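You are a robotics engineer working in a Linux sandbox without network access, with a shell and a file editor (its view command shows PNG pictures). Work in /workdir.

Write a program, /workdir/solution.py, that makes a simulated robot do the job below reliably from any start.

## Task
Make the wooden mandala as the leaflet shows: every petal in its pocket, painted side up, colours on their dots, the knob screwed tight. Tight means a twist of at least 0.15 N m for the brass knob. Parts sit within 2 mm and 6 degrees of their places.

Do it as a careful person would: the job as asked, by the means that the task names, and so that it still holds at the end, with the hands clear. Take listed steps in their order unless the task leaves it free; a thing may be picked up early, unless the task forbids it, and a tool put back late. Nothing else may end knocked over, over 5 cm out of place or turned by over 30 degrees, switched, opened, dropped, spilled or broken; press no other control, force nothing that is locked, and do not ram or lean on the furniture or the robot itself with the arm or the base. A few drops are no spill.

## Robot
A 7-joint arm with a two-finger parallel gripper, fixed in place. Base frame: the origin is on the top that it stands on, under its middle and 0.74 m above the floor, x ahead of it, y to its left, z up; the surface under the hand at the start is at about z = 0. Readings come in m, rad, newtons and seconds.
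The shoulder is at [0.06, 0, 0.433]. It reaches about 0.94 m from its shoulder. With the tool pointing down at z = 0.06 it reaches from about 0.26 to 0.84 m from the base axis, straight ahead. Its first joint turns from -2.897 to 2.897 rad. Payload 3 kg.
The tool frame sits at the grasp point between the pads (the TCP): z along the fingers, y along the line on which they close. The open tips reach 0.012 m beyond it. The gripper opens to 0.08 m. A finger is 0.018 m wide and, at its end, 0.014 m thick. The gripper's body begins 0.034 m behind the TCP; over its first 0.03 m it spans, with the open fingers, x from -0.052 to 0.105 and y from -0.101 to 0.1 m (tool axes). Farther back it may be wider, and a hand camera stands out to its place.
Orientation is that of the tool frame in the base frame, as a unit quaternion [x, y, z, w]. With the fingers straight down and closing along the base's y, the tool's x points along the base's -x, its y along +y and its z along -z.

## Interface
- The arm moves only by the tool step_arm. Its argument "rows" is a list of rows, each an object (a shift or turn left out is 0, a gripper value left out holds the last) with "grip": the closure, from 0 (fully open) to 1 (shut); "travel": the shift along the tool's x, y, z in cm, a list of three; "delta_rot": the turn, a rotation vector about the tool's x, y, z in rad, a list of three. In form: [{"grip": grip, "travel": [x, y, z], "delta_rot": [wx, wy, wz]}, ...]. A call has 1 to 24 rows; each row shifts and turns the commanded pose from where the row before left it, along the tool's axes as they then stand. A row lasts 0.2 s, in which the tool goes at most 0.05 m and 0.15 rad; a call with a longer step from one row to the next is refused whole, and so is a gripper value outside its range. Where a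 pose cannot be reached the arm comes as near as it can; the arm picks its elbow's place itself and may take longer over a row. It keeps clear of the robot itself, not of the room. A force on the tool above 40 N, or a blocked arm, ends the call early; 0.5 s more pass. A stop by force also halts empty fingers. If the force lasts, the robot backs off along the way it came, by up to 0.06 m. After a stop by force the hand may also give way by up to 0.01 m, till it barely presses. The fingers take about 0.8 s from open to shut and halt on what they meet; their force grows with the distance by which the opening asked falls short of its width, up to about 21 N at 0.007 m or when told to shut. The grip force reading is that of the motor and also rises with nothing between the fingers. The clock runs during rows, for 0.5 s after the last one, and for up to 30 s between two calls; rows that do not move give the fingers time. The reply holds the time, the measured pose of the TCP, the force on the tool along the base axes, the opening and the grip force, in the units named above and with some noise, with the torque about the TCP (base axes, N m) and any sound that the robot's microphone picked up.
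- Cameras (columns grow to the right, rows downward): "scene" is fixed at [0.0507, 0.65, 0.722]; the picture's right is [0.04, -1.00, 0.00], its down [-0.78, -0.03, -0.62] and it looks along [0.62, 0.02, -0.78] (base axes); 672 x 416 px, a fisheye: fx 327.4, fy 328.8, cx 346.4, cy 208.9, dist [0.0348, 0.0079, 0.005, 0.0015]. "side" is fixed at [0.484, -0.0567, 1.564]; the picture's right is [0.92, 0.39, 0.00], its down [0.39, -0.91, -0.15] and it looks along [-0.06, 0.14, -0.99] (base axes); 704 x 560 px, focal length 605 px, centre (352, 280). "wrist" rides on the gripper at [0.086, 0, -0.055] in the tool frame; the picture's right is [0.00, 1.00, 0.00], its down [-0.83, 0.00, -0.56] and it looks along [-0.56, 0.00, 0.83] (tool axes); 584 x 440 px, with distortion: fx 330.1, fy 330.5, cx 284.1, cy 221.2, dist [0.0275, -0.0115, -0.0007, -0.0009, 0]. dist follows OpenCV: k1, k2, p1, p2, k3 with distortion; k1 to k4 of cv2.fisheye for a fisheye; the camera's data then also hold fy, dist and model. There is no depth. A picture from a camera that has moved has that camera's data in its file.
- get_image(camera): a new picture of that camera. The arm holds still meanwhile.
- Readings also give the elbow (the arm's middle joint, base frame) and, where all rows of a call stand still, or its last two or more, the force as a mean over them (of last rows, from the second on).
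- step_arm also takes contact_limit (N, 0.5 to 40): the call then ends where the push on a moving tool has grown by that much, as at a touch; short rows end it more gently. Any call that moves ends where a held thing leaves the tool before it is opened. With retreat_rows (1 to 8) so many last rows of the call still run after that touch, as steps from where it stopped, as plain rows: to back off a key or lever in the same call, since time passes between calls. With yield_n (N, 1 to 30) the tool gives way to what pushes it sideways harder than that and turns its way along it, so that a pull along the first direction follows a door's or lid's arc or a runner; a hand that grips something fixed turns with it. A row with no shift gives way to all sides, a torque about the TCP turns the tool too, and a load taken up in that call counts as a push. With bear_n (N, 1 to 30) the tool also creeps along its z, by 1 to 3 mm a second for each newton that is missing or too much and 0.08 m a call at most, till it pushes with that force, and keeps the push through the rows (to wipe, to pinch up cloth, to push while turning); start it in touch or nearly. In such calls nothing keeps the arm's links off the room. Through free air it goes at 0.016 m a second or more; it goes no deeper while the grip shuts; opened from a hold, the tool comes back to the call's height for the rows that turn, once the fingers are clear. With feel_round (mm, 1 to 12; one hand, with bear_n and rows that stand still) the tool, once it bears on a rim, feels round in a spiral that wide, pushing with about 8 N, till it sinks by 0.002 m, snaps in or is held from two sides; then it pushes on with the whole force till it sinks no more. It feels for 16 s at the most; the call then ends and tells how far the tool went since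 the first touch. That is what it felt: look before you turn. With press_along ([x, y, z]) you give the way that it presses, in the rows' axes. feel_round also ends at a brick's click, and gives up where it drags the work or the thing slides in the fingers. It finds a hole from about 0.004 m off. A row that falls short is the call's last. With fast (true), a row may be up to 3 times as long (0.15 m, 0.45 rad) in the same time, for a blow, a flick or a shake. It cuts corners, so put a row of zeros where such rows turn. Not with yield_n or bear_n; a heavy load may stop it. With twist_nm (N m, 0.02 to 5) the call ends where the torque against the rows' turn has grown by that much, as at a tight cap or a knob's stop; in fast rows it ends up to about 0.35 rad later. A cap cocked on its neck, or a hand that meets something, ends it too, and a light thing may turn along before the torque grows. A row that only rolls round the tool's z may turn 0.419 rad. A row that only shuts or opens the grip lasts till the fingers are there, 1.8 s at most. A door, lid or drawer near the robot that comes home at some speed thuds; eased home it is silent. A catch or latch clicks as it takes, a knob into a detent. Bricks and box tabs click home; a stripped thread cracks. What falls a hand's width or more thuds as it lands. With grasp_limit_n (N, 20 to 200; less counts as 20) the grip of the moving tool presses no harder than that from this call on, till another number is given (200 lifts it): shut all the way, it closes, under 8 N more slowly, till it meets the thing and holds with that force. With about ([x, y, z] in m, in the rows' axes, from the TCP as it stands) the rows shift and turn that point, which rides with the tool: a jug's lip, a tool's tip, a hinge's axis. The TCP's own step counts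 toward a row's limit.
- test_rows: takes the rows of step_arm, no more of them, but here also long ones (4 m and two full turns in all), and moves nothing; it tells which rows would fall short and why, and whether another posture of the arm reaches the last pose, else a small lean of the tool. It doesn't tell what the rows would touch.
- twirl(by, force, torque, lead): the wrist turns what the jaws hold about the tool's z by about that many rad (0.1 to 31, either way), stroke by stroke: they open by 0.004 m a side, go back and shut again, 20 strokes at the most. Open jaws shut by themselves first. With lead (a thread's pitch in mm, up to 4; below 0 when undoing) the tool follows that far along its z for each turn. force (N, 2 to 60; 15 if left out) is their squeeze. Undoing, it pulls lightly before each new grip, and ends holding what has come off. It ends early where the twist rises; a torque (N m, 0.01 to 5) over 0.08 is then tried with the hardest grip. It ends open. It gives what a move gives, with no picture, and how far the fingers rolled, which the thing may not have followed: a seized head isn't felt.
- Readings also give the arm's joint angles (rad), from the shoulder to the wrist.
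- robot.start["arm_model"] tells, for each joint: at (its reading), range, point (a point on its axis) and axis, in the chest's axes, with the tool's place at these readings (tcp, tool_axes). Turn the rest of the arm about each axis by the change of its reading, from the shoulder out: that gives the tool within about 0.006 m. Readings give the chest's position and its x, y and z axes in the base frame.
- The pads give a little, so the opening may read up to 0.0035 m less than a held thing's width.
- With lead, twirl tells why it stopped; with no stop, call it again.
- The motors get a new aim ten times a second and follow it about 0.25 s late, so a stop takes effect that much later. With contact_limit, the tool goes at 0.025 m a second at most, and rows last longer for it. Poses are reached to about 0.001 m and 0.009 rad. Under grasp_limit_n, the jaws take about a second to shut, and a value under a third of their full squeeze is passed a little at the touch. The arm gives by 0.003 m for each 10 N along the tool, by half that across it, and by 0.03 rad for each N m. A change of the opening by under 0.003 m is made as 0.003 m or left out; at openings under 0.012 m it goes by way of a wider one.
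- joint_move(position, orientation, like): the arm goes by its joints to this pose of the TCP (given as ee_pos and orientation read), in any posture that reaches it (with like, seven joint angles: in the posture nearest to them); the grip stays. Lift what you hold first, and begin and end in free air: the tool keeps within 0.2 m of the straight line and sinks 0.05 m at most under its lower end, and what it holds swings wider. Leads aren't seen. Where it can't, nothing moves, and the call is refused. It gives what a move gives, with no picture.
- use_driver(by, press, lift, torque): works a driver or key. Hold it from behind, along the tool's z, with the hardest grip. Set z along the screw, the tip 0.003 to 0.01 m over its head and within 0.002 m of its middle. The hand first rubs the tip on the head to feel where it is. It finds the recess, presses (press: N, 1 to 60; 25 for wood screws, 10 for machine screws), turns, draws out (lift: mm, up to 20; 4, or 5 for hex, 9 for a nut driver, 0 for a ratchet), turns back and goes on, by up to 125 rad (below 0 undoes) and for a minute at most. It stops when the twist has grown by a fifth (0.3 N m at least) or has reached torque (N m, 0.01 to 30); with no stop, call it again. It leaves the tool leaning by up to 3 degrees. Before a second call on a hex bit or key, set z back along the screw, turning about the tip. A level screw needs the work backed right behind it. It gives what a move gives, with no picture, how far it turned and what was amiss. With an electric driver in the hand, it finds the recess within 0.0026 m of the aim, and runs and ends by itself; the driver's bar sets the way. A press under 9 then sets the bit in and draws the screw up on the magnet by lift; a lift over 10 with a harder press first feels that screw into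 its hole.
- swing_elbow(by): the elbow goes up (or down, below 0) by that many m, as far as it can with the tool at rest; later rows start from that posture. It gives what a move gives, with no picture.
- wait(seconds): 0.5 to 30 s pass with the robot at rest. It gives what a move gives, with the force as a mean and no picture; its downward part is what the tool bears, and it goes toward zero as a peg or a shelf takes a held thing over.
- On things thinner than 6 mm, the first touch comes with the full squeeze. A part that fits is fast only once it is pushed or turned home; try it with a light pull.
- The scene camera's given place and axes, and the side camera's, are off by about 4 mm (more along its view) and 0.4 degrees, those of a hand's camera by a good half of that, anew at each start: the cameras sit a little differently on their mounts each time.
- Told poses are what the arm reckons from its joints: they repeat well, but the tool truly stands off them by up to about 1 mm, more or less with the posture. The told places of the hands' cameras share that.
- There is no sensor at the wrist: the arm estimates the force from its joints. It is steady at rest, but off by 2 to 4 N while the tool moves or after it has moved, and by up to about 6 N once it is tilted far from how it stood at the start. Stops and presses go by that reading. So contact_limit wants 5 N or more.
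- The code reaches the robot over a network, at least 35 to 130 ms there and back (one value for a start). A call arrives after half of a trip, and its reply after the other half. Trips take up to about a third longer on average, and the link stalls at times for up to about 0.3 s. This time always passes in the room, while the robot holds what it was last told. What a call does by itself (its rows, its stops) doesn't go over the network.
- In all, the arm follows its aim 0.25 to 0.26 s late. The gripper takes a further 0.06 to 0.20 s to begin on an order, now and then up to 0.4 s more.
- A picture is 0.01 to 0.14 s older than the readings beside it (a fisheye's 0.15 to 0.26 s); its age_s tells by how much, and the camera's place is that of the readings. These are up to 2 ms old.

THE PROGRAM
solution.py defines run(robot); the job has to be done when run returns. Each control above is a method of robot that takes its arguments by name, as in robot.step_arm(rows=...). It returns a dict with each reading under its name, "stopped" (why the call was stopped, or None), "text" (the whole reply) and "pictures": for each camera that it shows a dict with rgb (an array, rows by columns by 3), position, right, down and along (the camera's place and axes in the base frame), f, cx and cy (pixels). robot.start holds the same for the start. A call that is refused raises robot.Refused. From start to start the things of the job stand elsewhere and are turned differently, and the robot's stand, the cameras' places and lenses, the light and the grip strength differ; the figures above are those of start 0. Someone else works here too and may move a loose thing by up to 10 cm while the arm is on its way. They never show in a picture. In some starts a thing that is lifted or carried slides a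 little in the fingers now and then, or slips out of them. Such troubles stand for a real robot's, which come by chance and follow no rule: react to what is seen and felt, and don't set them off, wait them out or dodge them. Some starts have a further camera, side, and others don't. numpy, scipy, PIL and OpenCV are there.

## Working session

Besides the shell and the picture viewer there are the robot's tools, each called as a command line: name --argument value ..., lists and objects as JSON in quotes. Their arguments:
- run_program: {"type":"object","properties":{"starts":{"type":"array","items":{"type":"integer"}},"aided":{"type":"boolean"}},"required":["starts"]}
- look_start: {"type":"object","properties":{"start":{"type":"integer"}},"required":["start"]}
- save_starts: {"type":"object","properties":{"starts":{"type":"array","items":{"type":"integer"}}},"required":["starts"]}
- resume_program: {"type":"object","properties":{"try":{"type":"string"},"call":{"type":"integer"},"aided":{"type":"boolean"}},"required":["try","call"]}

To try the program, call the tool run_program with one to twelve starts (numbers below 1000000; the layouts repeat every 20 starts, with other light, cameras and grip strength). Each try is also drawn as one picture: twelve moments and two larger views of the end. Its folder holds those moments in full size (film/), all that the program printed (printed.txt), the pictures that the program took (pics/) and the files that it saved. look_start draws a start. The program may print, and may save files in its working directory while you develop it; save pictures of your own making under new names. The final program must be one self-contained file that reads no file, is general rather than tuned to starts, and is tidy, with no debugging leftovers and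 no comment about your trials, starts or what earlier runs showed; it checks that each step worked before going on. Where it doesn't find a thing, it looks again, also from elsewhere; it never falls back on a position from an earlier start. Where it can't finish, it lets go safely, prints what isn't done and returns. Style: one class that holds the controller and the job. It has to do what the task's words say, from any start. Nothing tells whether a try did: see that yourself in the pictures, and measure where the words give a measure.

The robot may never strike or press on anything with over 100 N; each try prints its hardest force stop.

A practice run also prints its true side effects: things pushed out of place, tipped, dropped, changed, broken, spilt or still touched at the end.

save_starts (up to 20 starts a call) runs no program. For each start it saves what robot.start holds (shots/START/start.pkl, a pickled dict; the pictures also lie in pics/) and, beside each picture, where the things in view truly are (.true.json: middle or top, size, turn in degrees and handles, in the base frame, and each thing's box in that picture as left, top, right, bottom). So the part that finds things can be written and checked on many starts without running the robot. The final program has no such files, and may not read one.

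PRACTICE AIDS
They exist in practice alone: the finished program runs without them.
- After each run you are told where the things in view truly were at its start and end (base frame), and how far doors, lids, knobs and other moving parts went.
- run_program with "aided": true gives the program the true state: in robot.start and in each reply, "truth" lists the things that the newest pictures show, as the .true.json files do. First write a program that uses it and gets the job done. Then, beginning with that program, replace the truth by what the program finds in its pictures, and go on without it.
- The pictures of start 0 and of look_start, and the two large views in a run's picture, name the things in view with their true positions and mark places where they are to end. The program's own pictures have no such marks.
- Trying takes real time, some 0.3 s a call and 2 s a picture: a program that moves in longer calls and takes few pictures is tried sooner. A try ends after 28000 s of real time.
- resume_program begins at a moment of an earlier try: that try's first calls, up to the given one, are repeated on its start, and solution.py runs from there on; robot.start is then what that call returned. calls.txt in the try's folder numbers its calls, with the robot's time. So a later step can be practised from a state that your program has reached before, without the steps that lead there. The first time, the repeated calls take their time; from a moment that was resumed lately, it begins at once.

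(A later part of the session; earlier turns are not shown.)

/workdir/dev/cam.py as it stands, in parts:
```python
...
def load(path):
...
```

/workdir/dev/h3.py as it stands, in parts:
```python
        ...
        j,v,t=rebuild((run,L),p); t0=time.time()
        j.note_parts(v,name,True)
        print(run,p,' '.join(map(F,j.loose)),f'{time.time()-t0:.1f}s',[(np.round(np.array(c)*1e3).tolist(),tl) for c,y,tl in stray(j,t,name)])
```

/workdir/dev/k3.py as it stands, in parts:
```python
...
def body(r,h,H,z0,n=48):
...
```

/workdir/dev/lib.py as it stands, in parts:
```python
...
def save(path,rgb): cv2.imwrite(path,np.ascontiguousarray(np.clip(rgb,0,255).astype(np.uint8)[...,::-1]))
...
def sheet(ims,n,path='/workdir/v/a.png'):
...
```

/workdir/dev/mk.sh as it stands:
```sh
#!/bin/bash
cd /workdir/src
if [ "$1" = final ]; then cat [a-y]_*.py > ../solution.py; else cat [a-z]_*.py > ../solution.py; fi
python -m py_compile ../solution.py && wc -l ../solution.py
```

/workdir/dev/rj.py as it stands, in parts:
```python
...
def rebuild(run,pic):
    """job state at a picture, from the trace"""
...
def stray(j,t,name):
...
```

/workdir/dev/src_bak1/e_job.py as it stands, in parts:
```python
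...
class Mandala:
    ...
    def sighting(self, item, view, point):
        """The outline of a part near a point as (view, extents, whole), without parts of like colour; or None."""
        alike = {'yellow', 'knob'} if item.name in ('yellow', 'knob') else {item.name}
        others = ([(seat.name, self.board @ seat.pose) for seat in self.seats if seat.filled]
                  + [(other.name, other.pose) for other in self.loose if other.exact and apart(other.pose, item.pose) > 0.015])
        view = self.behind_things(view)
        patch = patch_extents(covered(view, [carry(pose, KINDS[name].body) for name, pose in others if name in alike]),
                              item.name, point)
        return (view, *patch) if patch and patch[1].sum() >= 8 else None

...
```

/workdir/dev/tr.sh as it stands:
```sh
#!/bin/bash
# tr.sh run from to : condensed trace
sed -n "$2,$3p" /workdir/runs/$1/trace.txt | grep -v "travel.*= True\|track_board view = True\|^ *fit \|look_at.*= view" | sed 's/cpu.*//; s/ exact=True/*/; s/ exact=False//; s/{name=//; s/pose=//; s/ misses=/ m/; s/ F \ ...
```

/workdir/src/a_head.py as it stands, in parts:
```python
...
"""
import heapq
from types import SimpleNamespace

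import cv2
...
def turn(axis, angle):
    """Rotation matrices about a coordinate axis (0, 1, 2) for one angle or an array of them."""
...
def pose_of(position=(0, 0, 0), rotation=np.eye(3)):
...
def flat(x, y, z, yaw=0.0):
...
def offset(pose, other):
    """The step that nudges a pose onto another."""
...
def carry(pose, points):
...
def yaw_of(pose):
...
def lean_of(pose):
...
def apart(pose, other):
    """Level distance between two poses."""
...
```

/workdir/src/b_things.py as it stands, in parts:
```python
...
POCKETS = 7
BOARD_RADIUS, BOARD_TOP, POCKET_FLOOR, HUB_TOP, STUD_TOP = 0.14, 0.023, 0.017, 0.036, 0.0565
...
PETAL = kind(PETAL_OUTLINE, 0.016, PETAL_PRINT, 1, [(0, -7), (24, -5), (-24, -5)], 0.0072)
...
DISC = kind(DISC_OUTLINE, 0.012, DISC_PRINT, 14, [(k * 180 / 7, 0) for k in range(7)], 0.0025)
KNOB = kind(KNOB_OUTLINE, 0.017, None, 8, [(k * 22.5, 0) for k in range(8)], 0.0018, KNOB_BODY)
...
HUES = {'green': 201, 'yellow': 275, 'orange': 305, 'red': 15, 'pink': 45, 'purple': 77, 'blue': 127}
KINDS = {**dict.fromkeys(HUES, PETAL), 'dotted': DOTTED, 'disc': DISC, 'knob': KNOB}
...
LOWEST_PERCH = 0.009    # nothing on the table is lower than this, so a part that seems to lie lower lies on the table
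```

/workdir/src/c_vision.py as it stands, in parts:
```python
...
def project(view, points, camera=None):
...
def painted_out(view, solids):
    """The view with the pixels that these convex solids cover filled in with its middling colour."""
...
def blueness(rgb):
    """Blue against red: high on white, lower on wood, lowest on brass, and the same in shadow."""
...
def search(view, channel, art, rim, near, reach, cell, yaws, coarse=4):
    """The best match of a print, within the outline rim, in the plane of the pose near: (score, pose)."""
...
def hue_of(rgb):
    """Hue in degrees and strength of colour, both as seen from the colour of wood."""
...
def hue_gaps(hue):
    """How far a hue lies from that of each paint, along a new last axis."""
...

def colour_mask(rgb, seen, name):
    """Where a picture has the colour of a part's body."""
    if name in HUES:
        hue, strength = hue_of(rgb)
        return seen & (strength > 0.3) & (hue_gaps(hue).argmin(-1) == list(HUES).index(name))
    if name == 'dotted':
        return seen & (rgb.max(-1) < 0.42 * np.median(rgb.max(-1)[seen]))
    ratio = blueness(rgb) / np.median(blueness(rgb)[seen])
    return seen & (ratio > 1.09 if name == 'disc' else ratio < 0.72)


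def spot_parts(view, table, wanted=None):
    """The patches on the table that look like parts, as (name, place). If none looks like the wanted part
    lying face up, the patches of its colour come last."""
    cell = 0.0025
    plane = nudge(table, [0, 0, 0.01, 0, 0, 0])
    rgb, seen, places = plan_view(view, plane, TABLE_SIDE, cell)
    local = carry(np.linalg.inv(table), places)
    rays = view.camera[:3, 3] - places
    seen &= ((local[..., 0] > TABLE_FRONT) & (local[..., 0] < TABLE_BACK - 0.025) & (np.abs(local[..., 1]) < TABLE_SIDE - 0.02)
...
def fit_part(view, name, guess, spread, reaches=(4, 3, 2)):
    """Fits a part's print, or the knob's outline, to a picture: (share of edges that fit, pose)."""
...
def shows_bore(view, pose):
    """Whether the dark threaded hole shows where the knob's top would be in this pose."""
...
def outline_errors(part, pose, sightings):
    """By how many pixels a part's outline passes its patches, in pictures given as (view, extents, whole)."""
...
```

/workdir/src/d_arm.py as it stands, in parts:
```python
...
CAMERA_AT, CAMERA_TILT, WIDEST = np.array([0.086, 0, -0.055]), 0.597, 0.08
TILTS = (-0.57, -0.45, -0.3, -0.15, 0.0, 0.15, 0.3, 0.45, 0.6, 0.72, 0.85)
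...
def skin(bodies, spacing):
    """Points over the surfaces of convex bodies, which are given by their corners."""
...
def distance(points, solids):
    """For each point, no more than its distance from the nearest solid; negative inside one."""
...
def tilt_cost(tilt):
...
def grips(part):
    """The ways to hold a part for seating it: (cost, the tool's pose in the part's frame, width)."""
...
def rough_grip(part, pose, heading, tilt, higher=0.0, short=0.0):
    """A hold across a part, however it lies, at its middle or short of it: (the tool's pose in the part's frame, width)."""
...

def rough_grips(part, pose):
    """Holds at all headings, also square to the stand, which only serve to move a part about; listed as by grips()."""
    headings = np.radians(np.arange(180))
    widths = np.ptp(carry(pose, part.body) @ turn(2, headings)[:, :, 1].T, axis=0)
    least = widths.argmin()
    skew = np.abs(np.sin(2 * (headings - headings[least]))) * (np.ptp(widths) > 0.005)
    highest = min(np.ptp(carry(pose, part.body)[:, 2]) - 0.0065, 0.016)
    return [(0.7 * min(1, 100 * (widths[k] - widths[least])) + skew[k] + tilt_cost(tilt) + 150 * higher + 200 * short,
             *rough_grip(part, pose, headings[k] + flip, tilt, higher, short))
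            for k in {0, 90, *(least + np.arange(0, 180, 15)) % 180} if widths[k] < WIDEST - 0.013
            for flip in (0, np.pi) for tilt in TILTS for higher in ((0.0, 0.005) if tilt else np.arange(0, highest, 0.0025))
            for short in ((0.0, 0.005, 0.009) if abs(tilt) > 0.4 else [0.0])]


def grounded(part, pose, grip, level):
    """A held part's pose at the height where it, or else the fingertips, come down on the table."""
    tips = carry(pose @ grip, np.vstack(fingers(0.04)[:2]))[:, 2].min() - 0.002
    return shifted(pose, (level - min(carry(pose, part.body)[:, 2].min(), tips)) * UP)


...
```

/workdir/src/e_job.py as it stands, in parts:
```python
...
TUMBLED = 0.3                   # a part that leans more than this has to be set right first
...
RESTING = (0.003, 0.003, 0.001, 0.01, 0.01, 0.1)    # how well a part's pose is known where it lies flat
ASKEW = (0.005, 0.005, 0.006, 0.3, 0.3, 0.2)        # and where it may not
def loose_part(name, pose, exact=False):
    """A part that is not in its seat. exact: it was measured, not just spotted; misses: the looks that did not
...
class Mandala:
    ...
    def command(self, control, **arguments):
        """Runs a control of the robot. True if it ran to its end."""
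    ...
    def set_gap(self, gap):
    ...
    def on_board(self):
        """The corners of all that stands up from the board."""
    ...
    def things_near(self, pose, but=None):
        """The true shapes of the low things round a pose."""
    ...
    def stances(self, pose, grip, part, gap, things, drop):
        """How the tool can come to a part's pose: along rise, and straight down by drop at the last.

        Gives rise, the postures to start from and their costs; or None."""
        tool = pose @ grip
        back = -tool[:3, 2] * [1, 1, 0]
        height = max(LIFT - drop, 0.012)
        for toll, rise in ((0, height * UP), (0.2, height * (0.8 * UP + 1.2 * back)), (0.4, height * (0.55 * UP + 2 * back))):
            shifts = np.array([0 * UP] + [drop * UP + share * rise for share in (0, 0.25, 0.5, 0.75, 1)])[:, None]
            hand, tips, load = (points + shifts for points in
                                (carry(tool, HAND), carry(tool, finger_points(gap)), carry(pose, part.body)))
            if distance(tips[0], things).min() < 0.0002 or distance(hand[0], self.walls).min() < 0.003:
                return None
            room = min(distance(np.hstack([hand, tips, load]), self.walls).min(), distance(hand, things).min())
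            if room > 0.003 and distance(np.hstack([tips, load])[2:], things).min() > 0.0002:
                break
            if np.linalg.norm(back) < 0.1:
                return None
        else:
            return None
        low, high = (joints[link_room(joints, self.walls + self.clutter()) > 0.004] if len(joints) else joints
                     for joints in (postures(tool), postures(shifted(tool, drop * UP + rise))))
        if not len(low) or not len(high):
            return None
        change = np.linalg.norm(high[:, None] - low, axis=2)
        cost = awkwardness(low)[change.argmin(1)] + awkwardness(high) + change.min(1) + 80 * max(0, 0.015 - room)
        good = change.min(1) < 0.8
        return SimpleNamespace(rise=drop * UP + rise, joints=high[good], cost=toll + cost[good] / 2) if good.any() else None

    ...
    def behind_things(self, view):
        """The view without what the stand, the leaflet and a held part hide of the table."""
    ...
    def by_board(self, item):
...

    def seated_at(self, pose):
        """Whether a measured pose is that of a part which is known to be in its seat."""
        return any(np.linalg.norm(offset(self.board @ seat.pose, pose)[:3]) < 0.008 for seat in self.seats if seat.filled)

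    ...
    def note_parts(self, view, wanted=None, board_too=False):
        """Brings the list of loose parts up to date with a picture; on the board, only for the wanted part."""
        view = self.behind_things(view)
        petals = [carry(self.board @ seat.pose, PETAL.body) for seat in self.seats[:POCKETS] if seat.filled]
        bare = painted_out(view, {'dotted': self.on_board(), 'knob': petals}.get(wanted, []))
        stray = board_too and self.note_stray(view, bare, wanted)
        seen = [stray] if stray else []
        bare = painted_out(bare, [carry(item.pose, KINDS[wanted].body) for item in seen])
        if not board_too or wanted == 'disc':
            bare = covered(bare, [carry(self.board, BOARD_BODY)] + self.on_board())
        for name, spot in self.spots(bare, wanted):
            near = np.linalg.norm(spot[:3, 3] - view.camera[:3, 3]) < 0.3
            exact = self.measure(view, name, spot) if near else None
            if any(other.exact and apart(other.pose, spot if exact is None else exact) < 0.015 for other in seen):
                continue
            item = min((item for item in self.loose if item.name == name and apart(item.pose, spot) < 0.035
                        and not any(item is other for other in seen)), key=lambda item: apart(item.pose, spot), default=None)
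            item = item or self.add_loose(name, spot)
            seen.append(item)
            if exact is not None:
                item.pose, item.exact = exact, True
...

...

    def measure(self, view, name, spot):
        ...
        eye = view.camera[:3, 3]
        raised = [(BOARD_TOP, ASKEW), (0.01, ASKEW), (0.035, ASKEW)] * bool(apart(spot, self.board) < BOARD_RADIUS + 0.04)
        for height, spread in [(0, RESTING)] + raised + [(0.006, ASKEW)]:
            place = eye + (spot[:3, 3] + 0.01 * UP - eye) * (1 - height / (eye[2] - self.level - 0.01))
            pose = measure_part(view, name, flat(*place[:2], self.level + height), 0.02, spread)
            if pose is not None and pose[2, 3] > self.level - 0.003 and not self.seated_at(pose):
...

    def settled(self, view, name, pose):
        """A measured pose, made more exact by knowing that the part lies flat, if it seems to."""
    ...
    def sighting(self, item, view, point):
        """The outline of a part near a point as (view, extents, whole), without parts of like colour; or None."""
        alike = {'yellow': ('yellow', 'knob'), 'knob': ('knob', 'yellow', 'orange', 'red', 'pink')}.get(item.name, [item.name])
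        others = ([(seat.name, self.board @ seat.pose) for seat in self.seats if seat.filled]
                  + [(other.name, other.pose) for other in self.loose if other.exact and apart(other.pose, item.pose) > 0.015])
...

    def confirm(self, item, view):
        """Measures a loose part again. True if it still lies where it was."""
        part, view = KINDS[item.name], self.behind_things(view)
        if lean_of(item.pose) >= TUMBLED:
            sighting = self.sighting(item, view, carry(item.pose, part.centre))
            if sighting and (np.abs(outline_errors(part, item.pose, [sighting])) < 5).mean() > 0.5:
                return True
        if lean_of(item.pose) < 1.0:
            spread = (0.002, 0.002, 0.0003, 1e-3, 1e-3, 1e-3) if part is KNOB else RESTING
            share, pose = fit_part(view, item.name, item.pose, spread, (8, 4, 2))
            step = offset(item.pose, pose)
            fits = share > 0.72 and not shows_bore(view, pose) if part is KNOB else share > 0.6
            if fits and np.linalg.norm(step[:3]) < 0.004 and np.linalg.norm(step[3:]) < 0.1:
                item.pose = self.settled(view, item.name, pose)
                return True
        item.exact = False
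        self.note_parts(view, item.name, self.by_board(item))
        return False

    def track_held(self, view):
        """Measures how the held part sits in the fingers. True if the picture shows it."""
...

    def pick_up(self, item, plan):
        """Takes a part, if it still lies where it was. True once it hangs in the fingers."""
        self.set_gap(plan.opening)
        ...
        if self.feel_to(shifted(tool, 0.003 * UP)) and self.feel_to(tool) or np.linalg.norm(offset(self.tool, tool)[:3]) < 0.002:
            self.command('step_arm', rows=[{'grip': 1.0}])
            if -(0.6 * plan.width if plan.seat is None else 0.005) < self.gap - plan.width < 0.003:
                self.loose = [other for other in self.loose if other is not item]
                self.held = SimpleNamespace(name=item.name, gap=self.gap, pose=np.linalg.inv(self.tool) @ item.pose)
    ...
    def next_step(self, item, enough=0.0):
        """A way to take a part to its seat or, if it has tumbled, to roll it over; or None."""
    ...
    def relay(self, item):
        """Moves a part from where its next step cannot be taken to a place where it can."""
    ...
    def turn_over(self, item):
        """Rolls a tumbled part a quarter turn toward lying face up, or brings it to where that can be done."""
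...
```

```bash
cd /workdir; python - <<'E'
def sub(path, old, new, count=1):
    s=open(path).read(); assert s.count(old)==count,(path,old,s.count(old)); open(path,'w').write(s.replace(old,new))
e='src/e_job.py'; d='src/d_arm.py'
s=open(d).read(); a=s.index('def rough_grips('); b=s.index('def grounded(')
s=s[:a]+'''def slack(surface, grip, width, margin):
    """How far the pads, made smaller by a margin, would shut past a part's width. Any slack means that they
    meet it on a slope, and may squeeze it out."""
    x, y, z = carry(np.linalg.inv(grip), surface).T
    between = y[(np.abs(x) < 0.009 - margin) & (z < 0.012 - margin)]
    return width - np.ptp(between) if len(between) else width


def rough_grips(part, pose):
    """Holds at all headings, also square to the stand, which only serve to move a part about; listed as by grips()."""
    headings = np.radians(np.arange(180))
    widths = np.ptp(carry(pose, part.body) @ turn(2, headings)[:, :, 1].T, axis=0)
    least, lengthwise = widths.argmin(), round(np.degrees(yaw_of(pose))) + 90
    highest = min(np.ptp(carry(pose, part.body)[:, 2]) - 0.0065, 0.016)
    surface, found = skin([part.body], 0.0012), []
    for k in {0, 90, *(least + np.arange(0, 180, 15)) % 180, *(lengthwise + np.array([-8, 0, 8])) % 180}:
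        skew = abs(np.sin(2 * np.radians(k - least))) * (np.ptp(widths) > 0.005)
        for flip, tilt in product((0, np.pi), TILTS if widths[k] < WIDEST - 0.013 else ()):
            for higher, short in product((0.0, 0.005) if tilt else np.arange(0, highest, 0.0025),
                                         (0.0, 0.003, 0.006, 0.009) if abs(tilt) > 0.4 else [0.0]):
                grip, width = rough_grip(part, pose, headings[k] + flip, tilt, higher, short)
                loose = 1500 * slack(surface, grip, width, 0.002) + 700 * slack(surface, grip, width, 0.005)
                if loose < 12:
                    found.append((0.7 * min(1, 100 * (width - widths[least])) + 0.5 * skew + tilt_cost(tilt) + loose
                                  + 150 * higher + 100 * short, grip, width))
    return found


'''+s[b:]
open(d,'w').write(s)
sub('src/a_head.py',"import heapq\n","import heapq\nfrom itertools import product\n")
sub(e,'''            self.command('step_arm', rows=[{'grip': 1.0}])
            if -(0.6 * plan.width if plan.seat is None else 0.005) < self.gap - plan.width < 0.003:
''','''            if self.grasp(plan, item):
''')
sub(e,'''    def pick_up(self, item, plan):
''','''    def grasp(self, plan, item):
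        """Shuts the fingers on a part, and tells whether they have it. A tumbled part may settle between them;
        a rough hold on any other is tried first, so that a miss does not send the part far."""
        least = 0.4 * plan.width if lean_of(item.pose) > 0.1 else plan.width - 0.005
        if plan.seat is None and lean_of(item.pose) <= 0.1:
            self.set_gap(least - 0.003)
        if self.gap > least:
            self.command('step_arm', rows=[{'grip': 1.0}])
        return least < self.gap < plan.width + 0.003

    def pick_up(self, item, plan):
''')
E
dev/mk.sh; cd dev; export OMP_NUM_THREADS=1 OPENBLAS_NUM_THREADS=1; cat > g2.py <<'E'
from rj import *
j,v,t=rebuild('038_start222',36)
rng=np.random.default_rng(0)
for x,y,a in [(.1845,-.001,-107.4),(.1857,-.0008,-107.6),(.1865,0,-108),(.1835,0,-107),(.1825,.001,-107.5)]:
    item=loose_part('purple',flat(x,y,j.level,np.radians(a)),True)
    j.loose=[loose_part('dotted',flat(.161,-.13,0,np.radians(-52)),True),item]
    res=[]; j.pick_up=lambda item,plan:res.append(plan); t0=time.time(); j.relay(item)
    p=res[0]; S=skin([PETAL.body],.0012)
    print(x,round(p.cost,2),p.grip[:3,3]*1e3,round(np.degrees(yaw_of(p.grip))),round(np.pi-lean_of(p.grip),2),round(p.opening-p.width,3),p.rise,[round(slack(S,p.grip,p.width,m)*1e3,2) for m in (.002,.005)],f'{time.time()-t0:.0f}s')
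g,w=rough_grip(PETAL,item.pose,0,.85,.005,0); print(g[:3,3],[round(slack(S,g,w,m)*1e3,2) for m in (.002,.005)])
E
python g2.py
```

```text
1895 ../solution.py
0.1845 4.97 [-0.0267  0.0208 17.2201] 90 0.45 0.013 [ 0.0245 -0.0075  0.0422] [np.float64(0.0), np.float64(0.02)] 3s
0.1857 4.87 [-0.25    0.173  17.2201] 94 0.45 0.013 [ 0.0248 -0.0062  0.0422] [np.float64(0.0), np.float64(0.05)] 2s
0.1865 4.91 [ 0.      0.     17.2201] 90 0.45 0.013 [ 0.0243 -0.0079  0.0422] [np.float64(-0.0), np.float64(-0.0)] 3s
0.1835 4.94 [-0.279   0.1903 17.2201] 94 0.45 0.013 [ 0.0249 -0.0058  0.0422] [np.float64(0.0), np.float64(0.05)] 2s
0.1825 5.11 [-0.5429  0.3235 17.2201] 98 0.45 0.013 [ 0.0252 -0.0044  0.0422] [np.float64(-0.0), np.float64(-0.0)] 2s
[-0.0014  0.0005  0.0222] [np.float64(1.05), np.float64(4.29)]
```

```bash
cd /workdir; export OMP_NUM_THREADS=1 OPENBLAS_NUM_THREADS=1; W=150 dev/tr.sh 038_start226 1139 1330 | grep -v note_stray | head -32; cd dev; cat > g3.py <<'E'
from rj import *
import re
ims=[]
for run,ln in (('038_start230',1252),('038_start227',792),('038_start232',1091)):
    T=open(f'/workdir/runs/{run}/trace.txt').read().split('\n')[ln:]; p=int(re.search(r'pic (\d+)','\n'.join(T)).group(1))
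    j,v,t=rebuild(run,p); c=np.array(stray(j,t,'knob')[0][0]); u=project(v,c).round().astype(int)
    crop=v.rgb[max(0,u[1]-70):u[1]+70,max(0,u[0]-70):u[0]+70]; h,s=hue_of(cv2.GaussianBlur(crop,(0,0),.8)); h%=360
    r=int(.011*330/np.linalg.norm(c-v.camera[:3,3])); m=np.hypot(*(np.indices(h.shape)-70))<r
    print(run,p,np.quantile(h[m],[.02,.1,.5,.9,.98]).round(),np.quantile(s[m],[.02,.1,.5]).round(2))
    H=cv2.applyColorMap(np.clip((h-250)/80*255,0,255).astype(np.uint8),cv2.COLORMAP_JET)[...,::-1]*(s>.3)[...,None]
    ims+= [cv2.resize(crop,(250,250)),cv2.resize(H.astype(np.float32),(250,250))]
sheet(ims,6)
E
python g3.py
```

```text
DROP disc r 0.136 []
- travel [-1.3    0.398 -0.066  2.736 -1.885 -0.027  0.637] = False  
< insert = False  
> locate disc @931.8
- note_parts view disc True = None knob*(42,-509) disc(175,-370) disc(177,-434) 
> study disc <175.4 -369.6 0.1 y0.0 l0.0> m1} @936.3
p132 body 1 1.00 [ 179.9 -439.4    8.3] <179.8 -439.9 2.3 y-1.2 l5.1>
p133 body 2 1.00 [ 179.5 -438.9    8.9] <179.4 -439.4 3.0 y-2.4 l4.6>
< study = None disc <179.5 -438.9 12.1 y-2.3 l180.0>* m1} 
< locate = disc <179.5 -438.9 12.1 y-2.3 l180.0>* m0}  
> turn_over disc <179.5 -438.9 12.1 y-2.3 l180.0>* m0} @941.0
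- plan_roll disc <179.5 -438.9 12.1 y-2.3 l180.0>* m0} = None  
> relay disc <179.5 -438.9 12.1 y-2.3 l180.0>* m0} @941.0
< relay = None  
< turn_over = None  
> locate disc @941.0
p134 - note_parts view disc False = None knob*(42,-509) disc(177,-438) 
> study disc <176.6 -437.6 0.1 y0.0 l0.0> m2} @946.7
p135 body 1 1.00 [ 180.3 -439.9    7.2] <180.2 -440.1 1.2 y0.8 l2.0>
p136 body 2 0.97 [ 180.5 -439.6    6.5] <180.5 -439.7 0.5 y1.0 l1.1>
< study = None disc <180.5 -439.6 12.1 y1.0 l180.0>* m2} 
< locate = disc <180.5 -439.6 12.1 y1.0 l180.0>* m1}  
> turn_over disc <180.5 -439.6 12.1 y1.0 l180.0>* m1} @953.3
- plan_roll disc <180.5 -439.6 12.1 y1.0 l180.0>* m1} = None  
> relay disc <180.5 -439.6 12.1 y1.0 l180.0>* m1} @953.3
< relay = None  
< turn_over = None  
> locate disc @953.3
p137 - note_parts view disc False = None knob*(42,-509) disc(178,-436) 
> study disc <178.3 -435.9 0.1 y0.0 l0.0> m3} @960.1
p138 body 1 1.00 [ 180.4 -439.5    6.9] <180.3 -439.2 1.0 y0.1 l3.1>
p139 body 2 1.00 [ 180.4 -439.4    6.8] <180.4 -439.3 0.8 y3.0 l1.1>
038_start230 143 [275. 276. 278. 279. 280.] [0.6  0.69 0.75]
038_start227 86 [275. 276. 277. 279. 280.] [0.66 0.73 0.78]
038_start232 114 [274. 275. 277. 278. 279.] [0.66 0.72 0.77]
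```

View /workdir/v/a.png

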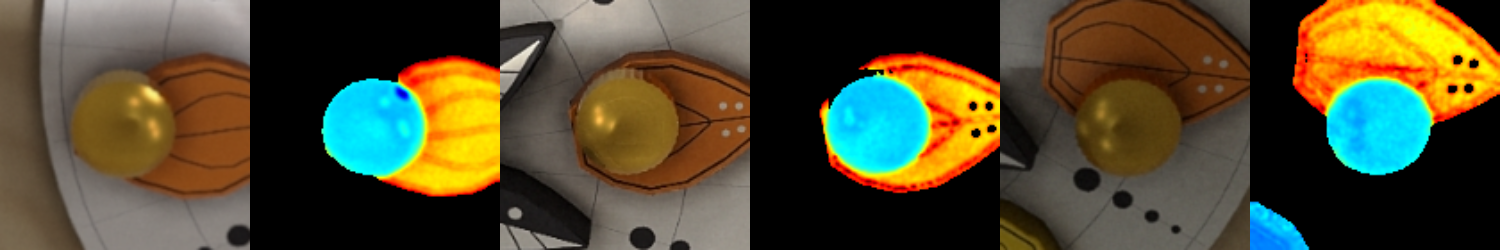

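```bash
cd /workdir; python - <<'E'
def sub(path, old, new, count=1):
    s=open(path).read(); assert s.count(old)==count,(path,old,s.count(old)); open(path,'w').write(s.replace(old,new))
e='src/e_job.py'; c='src/c_vision.py'
s=open(c).read(); a=s.index('def colour_mask('); b=s.index('def spot_parts(')
s=s[:a]+'''def colour_mask(rgb, seen, name):
    """Where a picture has the colour of a part's body."""
    hue, strength = hue_of(rgb)
    paint = np.where(strength > 0.3, np.array(list(HUES))[hue_gaps(hue).argmin(-1)], 'none')
    if name in HUES:
        return seen & (paint == name)
    if name == 'dotted':
        return seen & (rgb.max(-1) < 0.42 * np.median(rgb.max(-1)[seen]))
    ratio = blueness(rgb) / np.median(blueness(rgb)[seen])
    return seen & (ratio > 1.09 if name == 'disc' else (ratio < 0.72) & np.isin(paint, ('yellow', 'none')))


'''+s[b:]
open(c,'w').write(s)
sub(e,'''        petals = [carry(self.board @ seat.pose, PETAL.body) for seat in self.seats[:POCKETS] if seat.filled]
        bare = painted_out(view, {'dotted': self.on_board(), 'knob': petals}.get(wanted, []))
''','''        yellow = [carry(self.board @ seat.pose, PETAL.body) for seat in self.seats if seat.name == 'yellow' and seat.filled]
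        bare = painted_out(view, {'dotted': self.on_board(), 'knob': yellow}.get(wanted, []))
''')
sub(e,'''        alike = {'yellow': ('yellow', 'knob'), 'knob': ('knob', 'yellow', 'orange', 'red', 'pink')}.get(item.name, [item.name])
''','''        alike = {'yellow', 'knob'} if item.name in ('yellow', 'knob') else {item.name}
''')
s=open(e).read(); a=s.index('    def confirm('); b=s.index('    def track_held(')
s=s[:a]+'''    def confirm(self, item, view):
        """Measures a loose part again. True if it still lies where it was."""
        part, view = KINDS[item.name], self.behind_things(view)
        if lean_of(item.pose) < (TUMBLED if part is KNOB else 1.0):
            spread = (0.002, 0.002, 0.0003, 1e-3, 1e-3, 1e-3) if part is KNOB else RESTING
            share, pose = fit_part(view, item.name, item.pose, spread, (8, 4, 2))
            step = offset(item.pose, pose)
            fits = share > 0.72 and not shows_bore(view, pose) if part is KNOB else share > 0.6
            if fits and np.linalg.norm(step[:3]) < 0.004 and np.linalg.norm(step[3:]) < 0.1:
                item.pose = self.settled(view, item.name, pose)
                return True
        if self.tumbled(item):
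            sighting = self.sighting(item, view, carry(item.pose, part.centre))
            if sighting and (np.abs(outline_errors(part, item.pose, [sighting])) < 5).mean() > 0.5:
                return True
        item.exact = False
        self.note_parts(view, item.name, self.by_board(item))
        return False

'''+s[b:]
open(e,'w').write(s)
sub(e,'''    def seated_at(self, pose):''','''    def tumbled(self, item):
        """Whether a part has to be set right on the table before it can be fitted. The knob has no print to tell
        how it leans, so it counts as tumbled wherever it lies on something else."""
        return lean_of(item.pose) >= TUMBLED or item.name == 'knob' and item.pose[2, 3] > self.level + LOWEST_PERCH

    def seated_at(self, pose):''')
sub(e,'''            if lean_of(item.pose) >= TUMBLED:
                self.turn_over(item)
            elif name == 'knob' and item.pose[2, 3] > self.level + LOWEST_PERCH or (plan := self.next_step(item)) is None:
''','''            if self.tumbled(item):
                self.turn_over(item)
            elif (plan := self.next_step(item)) is None:
''')
E
dev/mk.sh; cd dev; export OMP_NUM_THREADS=1 OPENBLAS_NUM_THREADS=1; cat > g4.py <<'E'
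from rj import *
j,v,t=rebuild('038_start226',134)
pose=pose_of((.1804,-.4395,.0121),turn(0,np.pi)); item=loose_part('disc',pose,True); j.loose=[item]
print(carry(np.linalg.inv(j.table),pose[:3,3]))
things=j.things_near(pose,item); W=rough_grips(DISC,pose); ok=[w for w in W if j.stances(pose,w[1],DISC,w[2]+.005,things,.003)]
print(len(W),len(ok))
save('/workdir/v/a.png',v.rgb)
E
python g4.py
```

```text
1901 ../solution.py
[ 0.1366 -0.1534  0.012 ]
900 0
```

View /workdir/v/a.png

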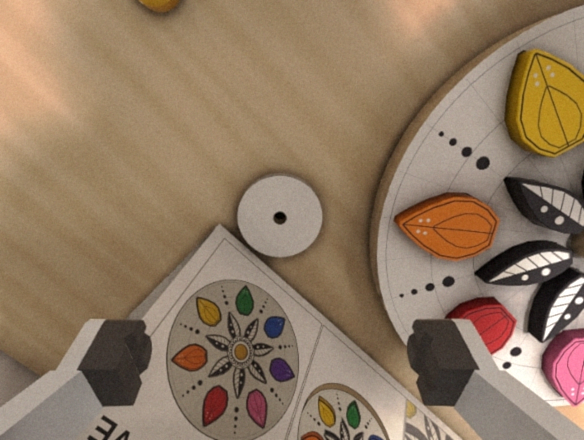

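```bash
cd /workdir; python - <<'E'
def sub(path, old, new, count=1):
    s=open(path).read(); assert s.count(old)==count,(path,old,s.count(old)); open(path,'w').write(s.replace(old,new))
e='src/e_job.py'
sub(e,'''            room = min(distance(np.hstack([hand, tips, load]), self.walls).min(), distance(hand, things).min())
''','''            room = min(distance(np.hstack([hand, tips]), self.walls).min(), distance(load[2:], self.walls).min(),
                       distance(hand, things).min())
''')
E
dev/mk.sh; cd dev; export OMP_NUM_THREADS=1 OPENBLAS_NUM_THREADS=1; cat >> g4.py <<'E'
res=[]; j.pick_up=lambda item,plan:res.append(plan); t0=time.time(); j.turn_over(item); print([(p.cost,p.pose[:3,3]) for p in res],time.time()-t0)
E
python g4.py; sed -i "s/j.note_parts(v,name,True)/j.note_parts(v,name,True)/; s/for run,name,pics in (.*/for run,name,pics in (('038_start230','knob',(143,144)),('038_start227','knob',(86,87)),('038_start232','knob',(114,115)),('037_start230','knob',(95,111))):/" h3.py; python h3.py
(python p1.py 0 1 2 3 4 5 6 7 8 9 > o1.txt & python p1.py 10 11 12 13 14 15 16 17 18 19 > o2.txt; wait); cat o1.txt o2.txt | cut -c1-200
```

```text
1902 ../solution.py
[ 0.1366 -0.1534  0.012 ]
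900 39
[(np.float64(1.8104500521935767), array([ 0.0367, -0.4748,  0.0141]))] 7.231048822402954
038_start230 143 knob(230,-378,0 l0) 0.7s [([224.0, -367.0, 42.0], 0)]
038_start230 144 knob(212,-385,0 l0) 0.5s [([224.0, -367.0, 42.0], 0)]
038_start227 86 knob(350,-0,0 l0) 0.7s [([361.0, 6.0, 42.0], 0)]
038_start227 87 knob(355,-0,0 l0) 0.6s [([361.0, 6.0, 42.0], 0)]
038_start232 114 knob*(236,-265,27 l0) 0.5s [([239.0, -265.0, 42.0], 0)]
038_start232 115 knob*(240,-270,26 l0) 0.4s [([239.0, -265.0, 42.0], 0)]
037_start230 95 knob(217,-378,0 l0) 0.6s [([211.0, -370.0, 37.0], 32)]
037_start230 111 knob(349,-259,0 l0) 0.6s [([351.0, -252.0, 37.0], 90)]
0 16s blu 0.15 | dot 0.60 | dot RELAY 0.72 > 0.00 | dis 0.15
1 21s gre 0.15 | blu 0.15 | dot 0.85
2 36s gre 0.15 | ora 0.60 | pur RELAY 0.45 > 0.00 | blu 0.45 | dot 0.72 | dot 0.30 | dot RELAY 0.60 > 0.00 | dot 0.30 | dis 0.15 | kno RELAY 0.30 > 0.00
3 17s dot 0.72
4 10s pin 0.45 | blu 0.45 | dot 0.15
5 27s yel RELAY 0.72 > 0.00 | ora 0.30 | pur 0.72 | blu 0.15 | dot 0.72 | dis 0.30
6 26s gre 0.30 | ora 0.15 | blu RELAY 0.85 > 0.72 | dot 0.15 | dot 0.45 | dot 0.45
7 30s gre 0.15 | red RELAY 0.00 > 0.00 | pur RELAY 0.72 > 0.00 | dot 0.72 | kno RELAY 0.30 > 0.00
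8 33s ora 0.15 | red 0.15 | blu 0.15 | dot 0.30 | dot RELAY 0.72 > 0.00 | dot 0.15
9 30s pur 0.15 | kno RELAY 0.15 > 0.00
10 15s yel 0.30 | ora 0.15 | dot RELAY 0.15 > 0.00
11 42s gre 0.72 | yel 0.45 | ora 0.15 | pur RELAY 0.72 > 0.00 | blu RELAY 0.00 > 0.15
12 24s gre 0.60 | yel 0.45 | pin 0.45 | blu 0.72 | dot 0.30 | dot RELAY 0.72 > 0.00
13 28s red RELAY 0.60 > 0.00 | blu 0.15 | dot 0.15 | dot 0.30 | dis 0.45
14 17s gre 0.30 | pur 0.85 | dot RELAY 0.00 > 0.00 | dot 0.30
15 24s gre 0.15 | yel 0.15 | blu RELAY 0.00 > 0.00 | dot 0.72 | dot 0.45
16 21s gre 0.15 | red 0.45 | pur RELAY 0.72 > 0.00 | dot 0.72 | dot 0.15
17 26s pur 0.85 | dot RELAY 0.60 > 0.00 | dot 0.15 | dot 0.30 | dis 0.30
18 13s pur RELAY 0.85 > 0.15 | dot 0.30
19 27s gre RELAY 0.15 > 0.00 | pur 0.85 | dot 0.72 | dot 0.30 | kno RELAY 0.15 > 0.00
```

```bash
cd /workdir; python - <<'E'
def sub(path, old, new, count=1):
    s=open(path).read(); assert s.count(old)==count,(path,old,s.count(old)); open(path,'w').write(s.replace(old,new))
e='src/e_job.py'
sub(e,'''        raised = [(BOARD_TOP, ASKEW), (0.01, ASKEW), (0.035, ASKEW)] * bool(apart(spot, self.board) < BOARD_RADIUS + 0.04)
        for height, spread in [(0, RESTING)] + raised + [(0.006, ASKEW)]:
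''','''        raised = (BOARD_TOP, 0.01, 0.035) if name != 'knob' and apart(spot, self.board) < BOARD_RADIUS + 0.04 else ()
        for height in (0, *raised, 0.006):
''')
sub(e,'''self.level + height), 0.02, spread)''','''self.level + height), 0.02, ASKEW if height else RESTING)''')
E
rm dev/EXP.py; dev/mk.sh
```

```text
1902 ../solution.py
```

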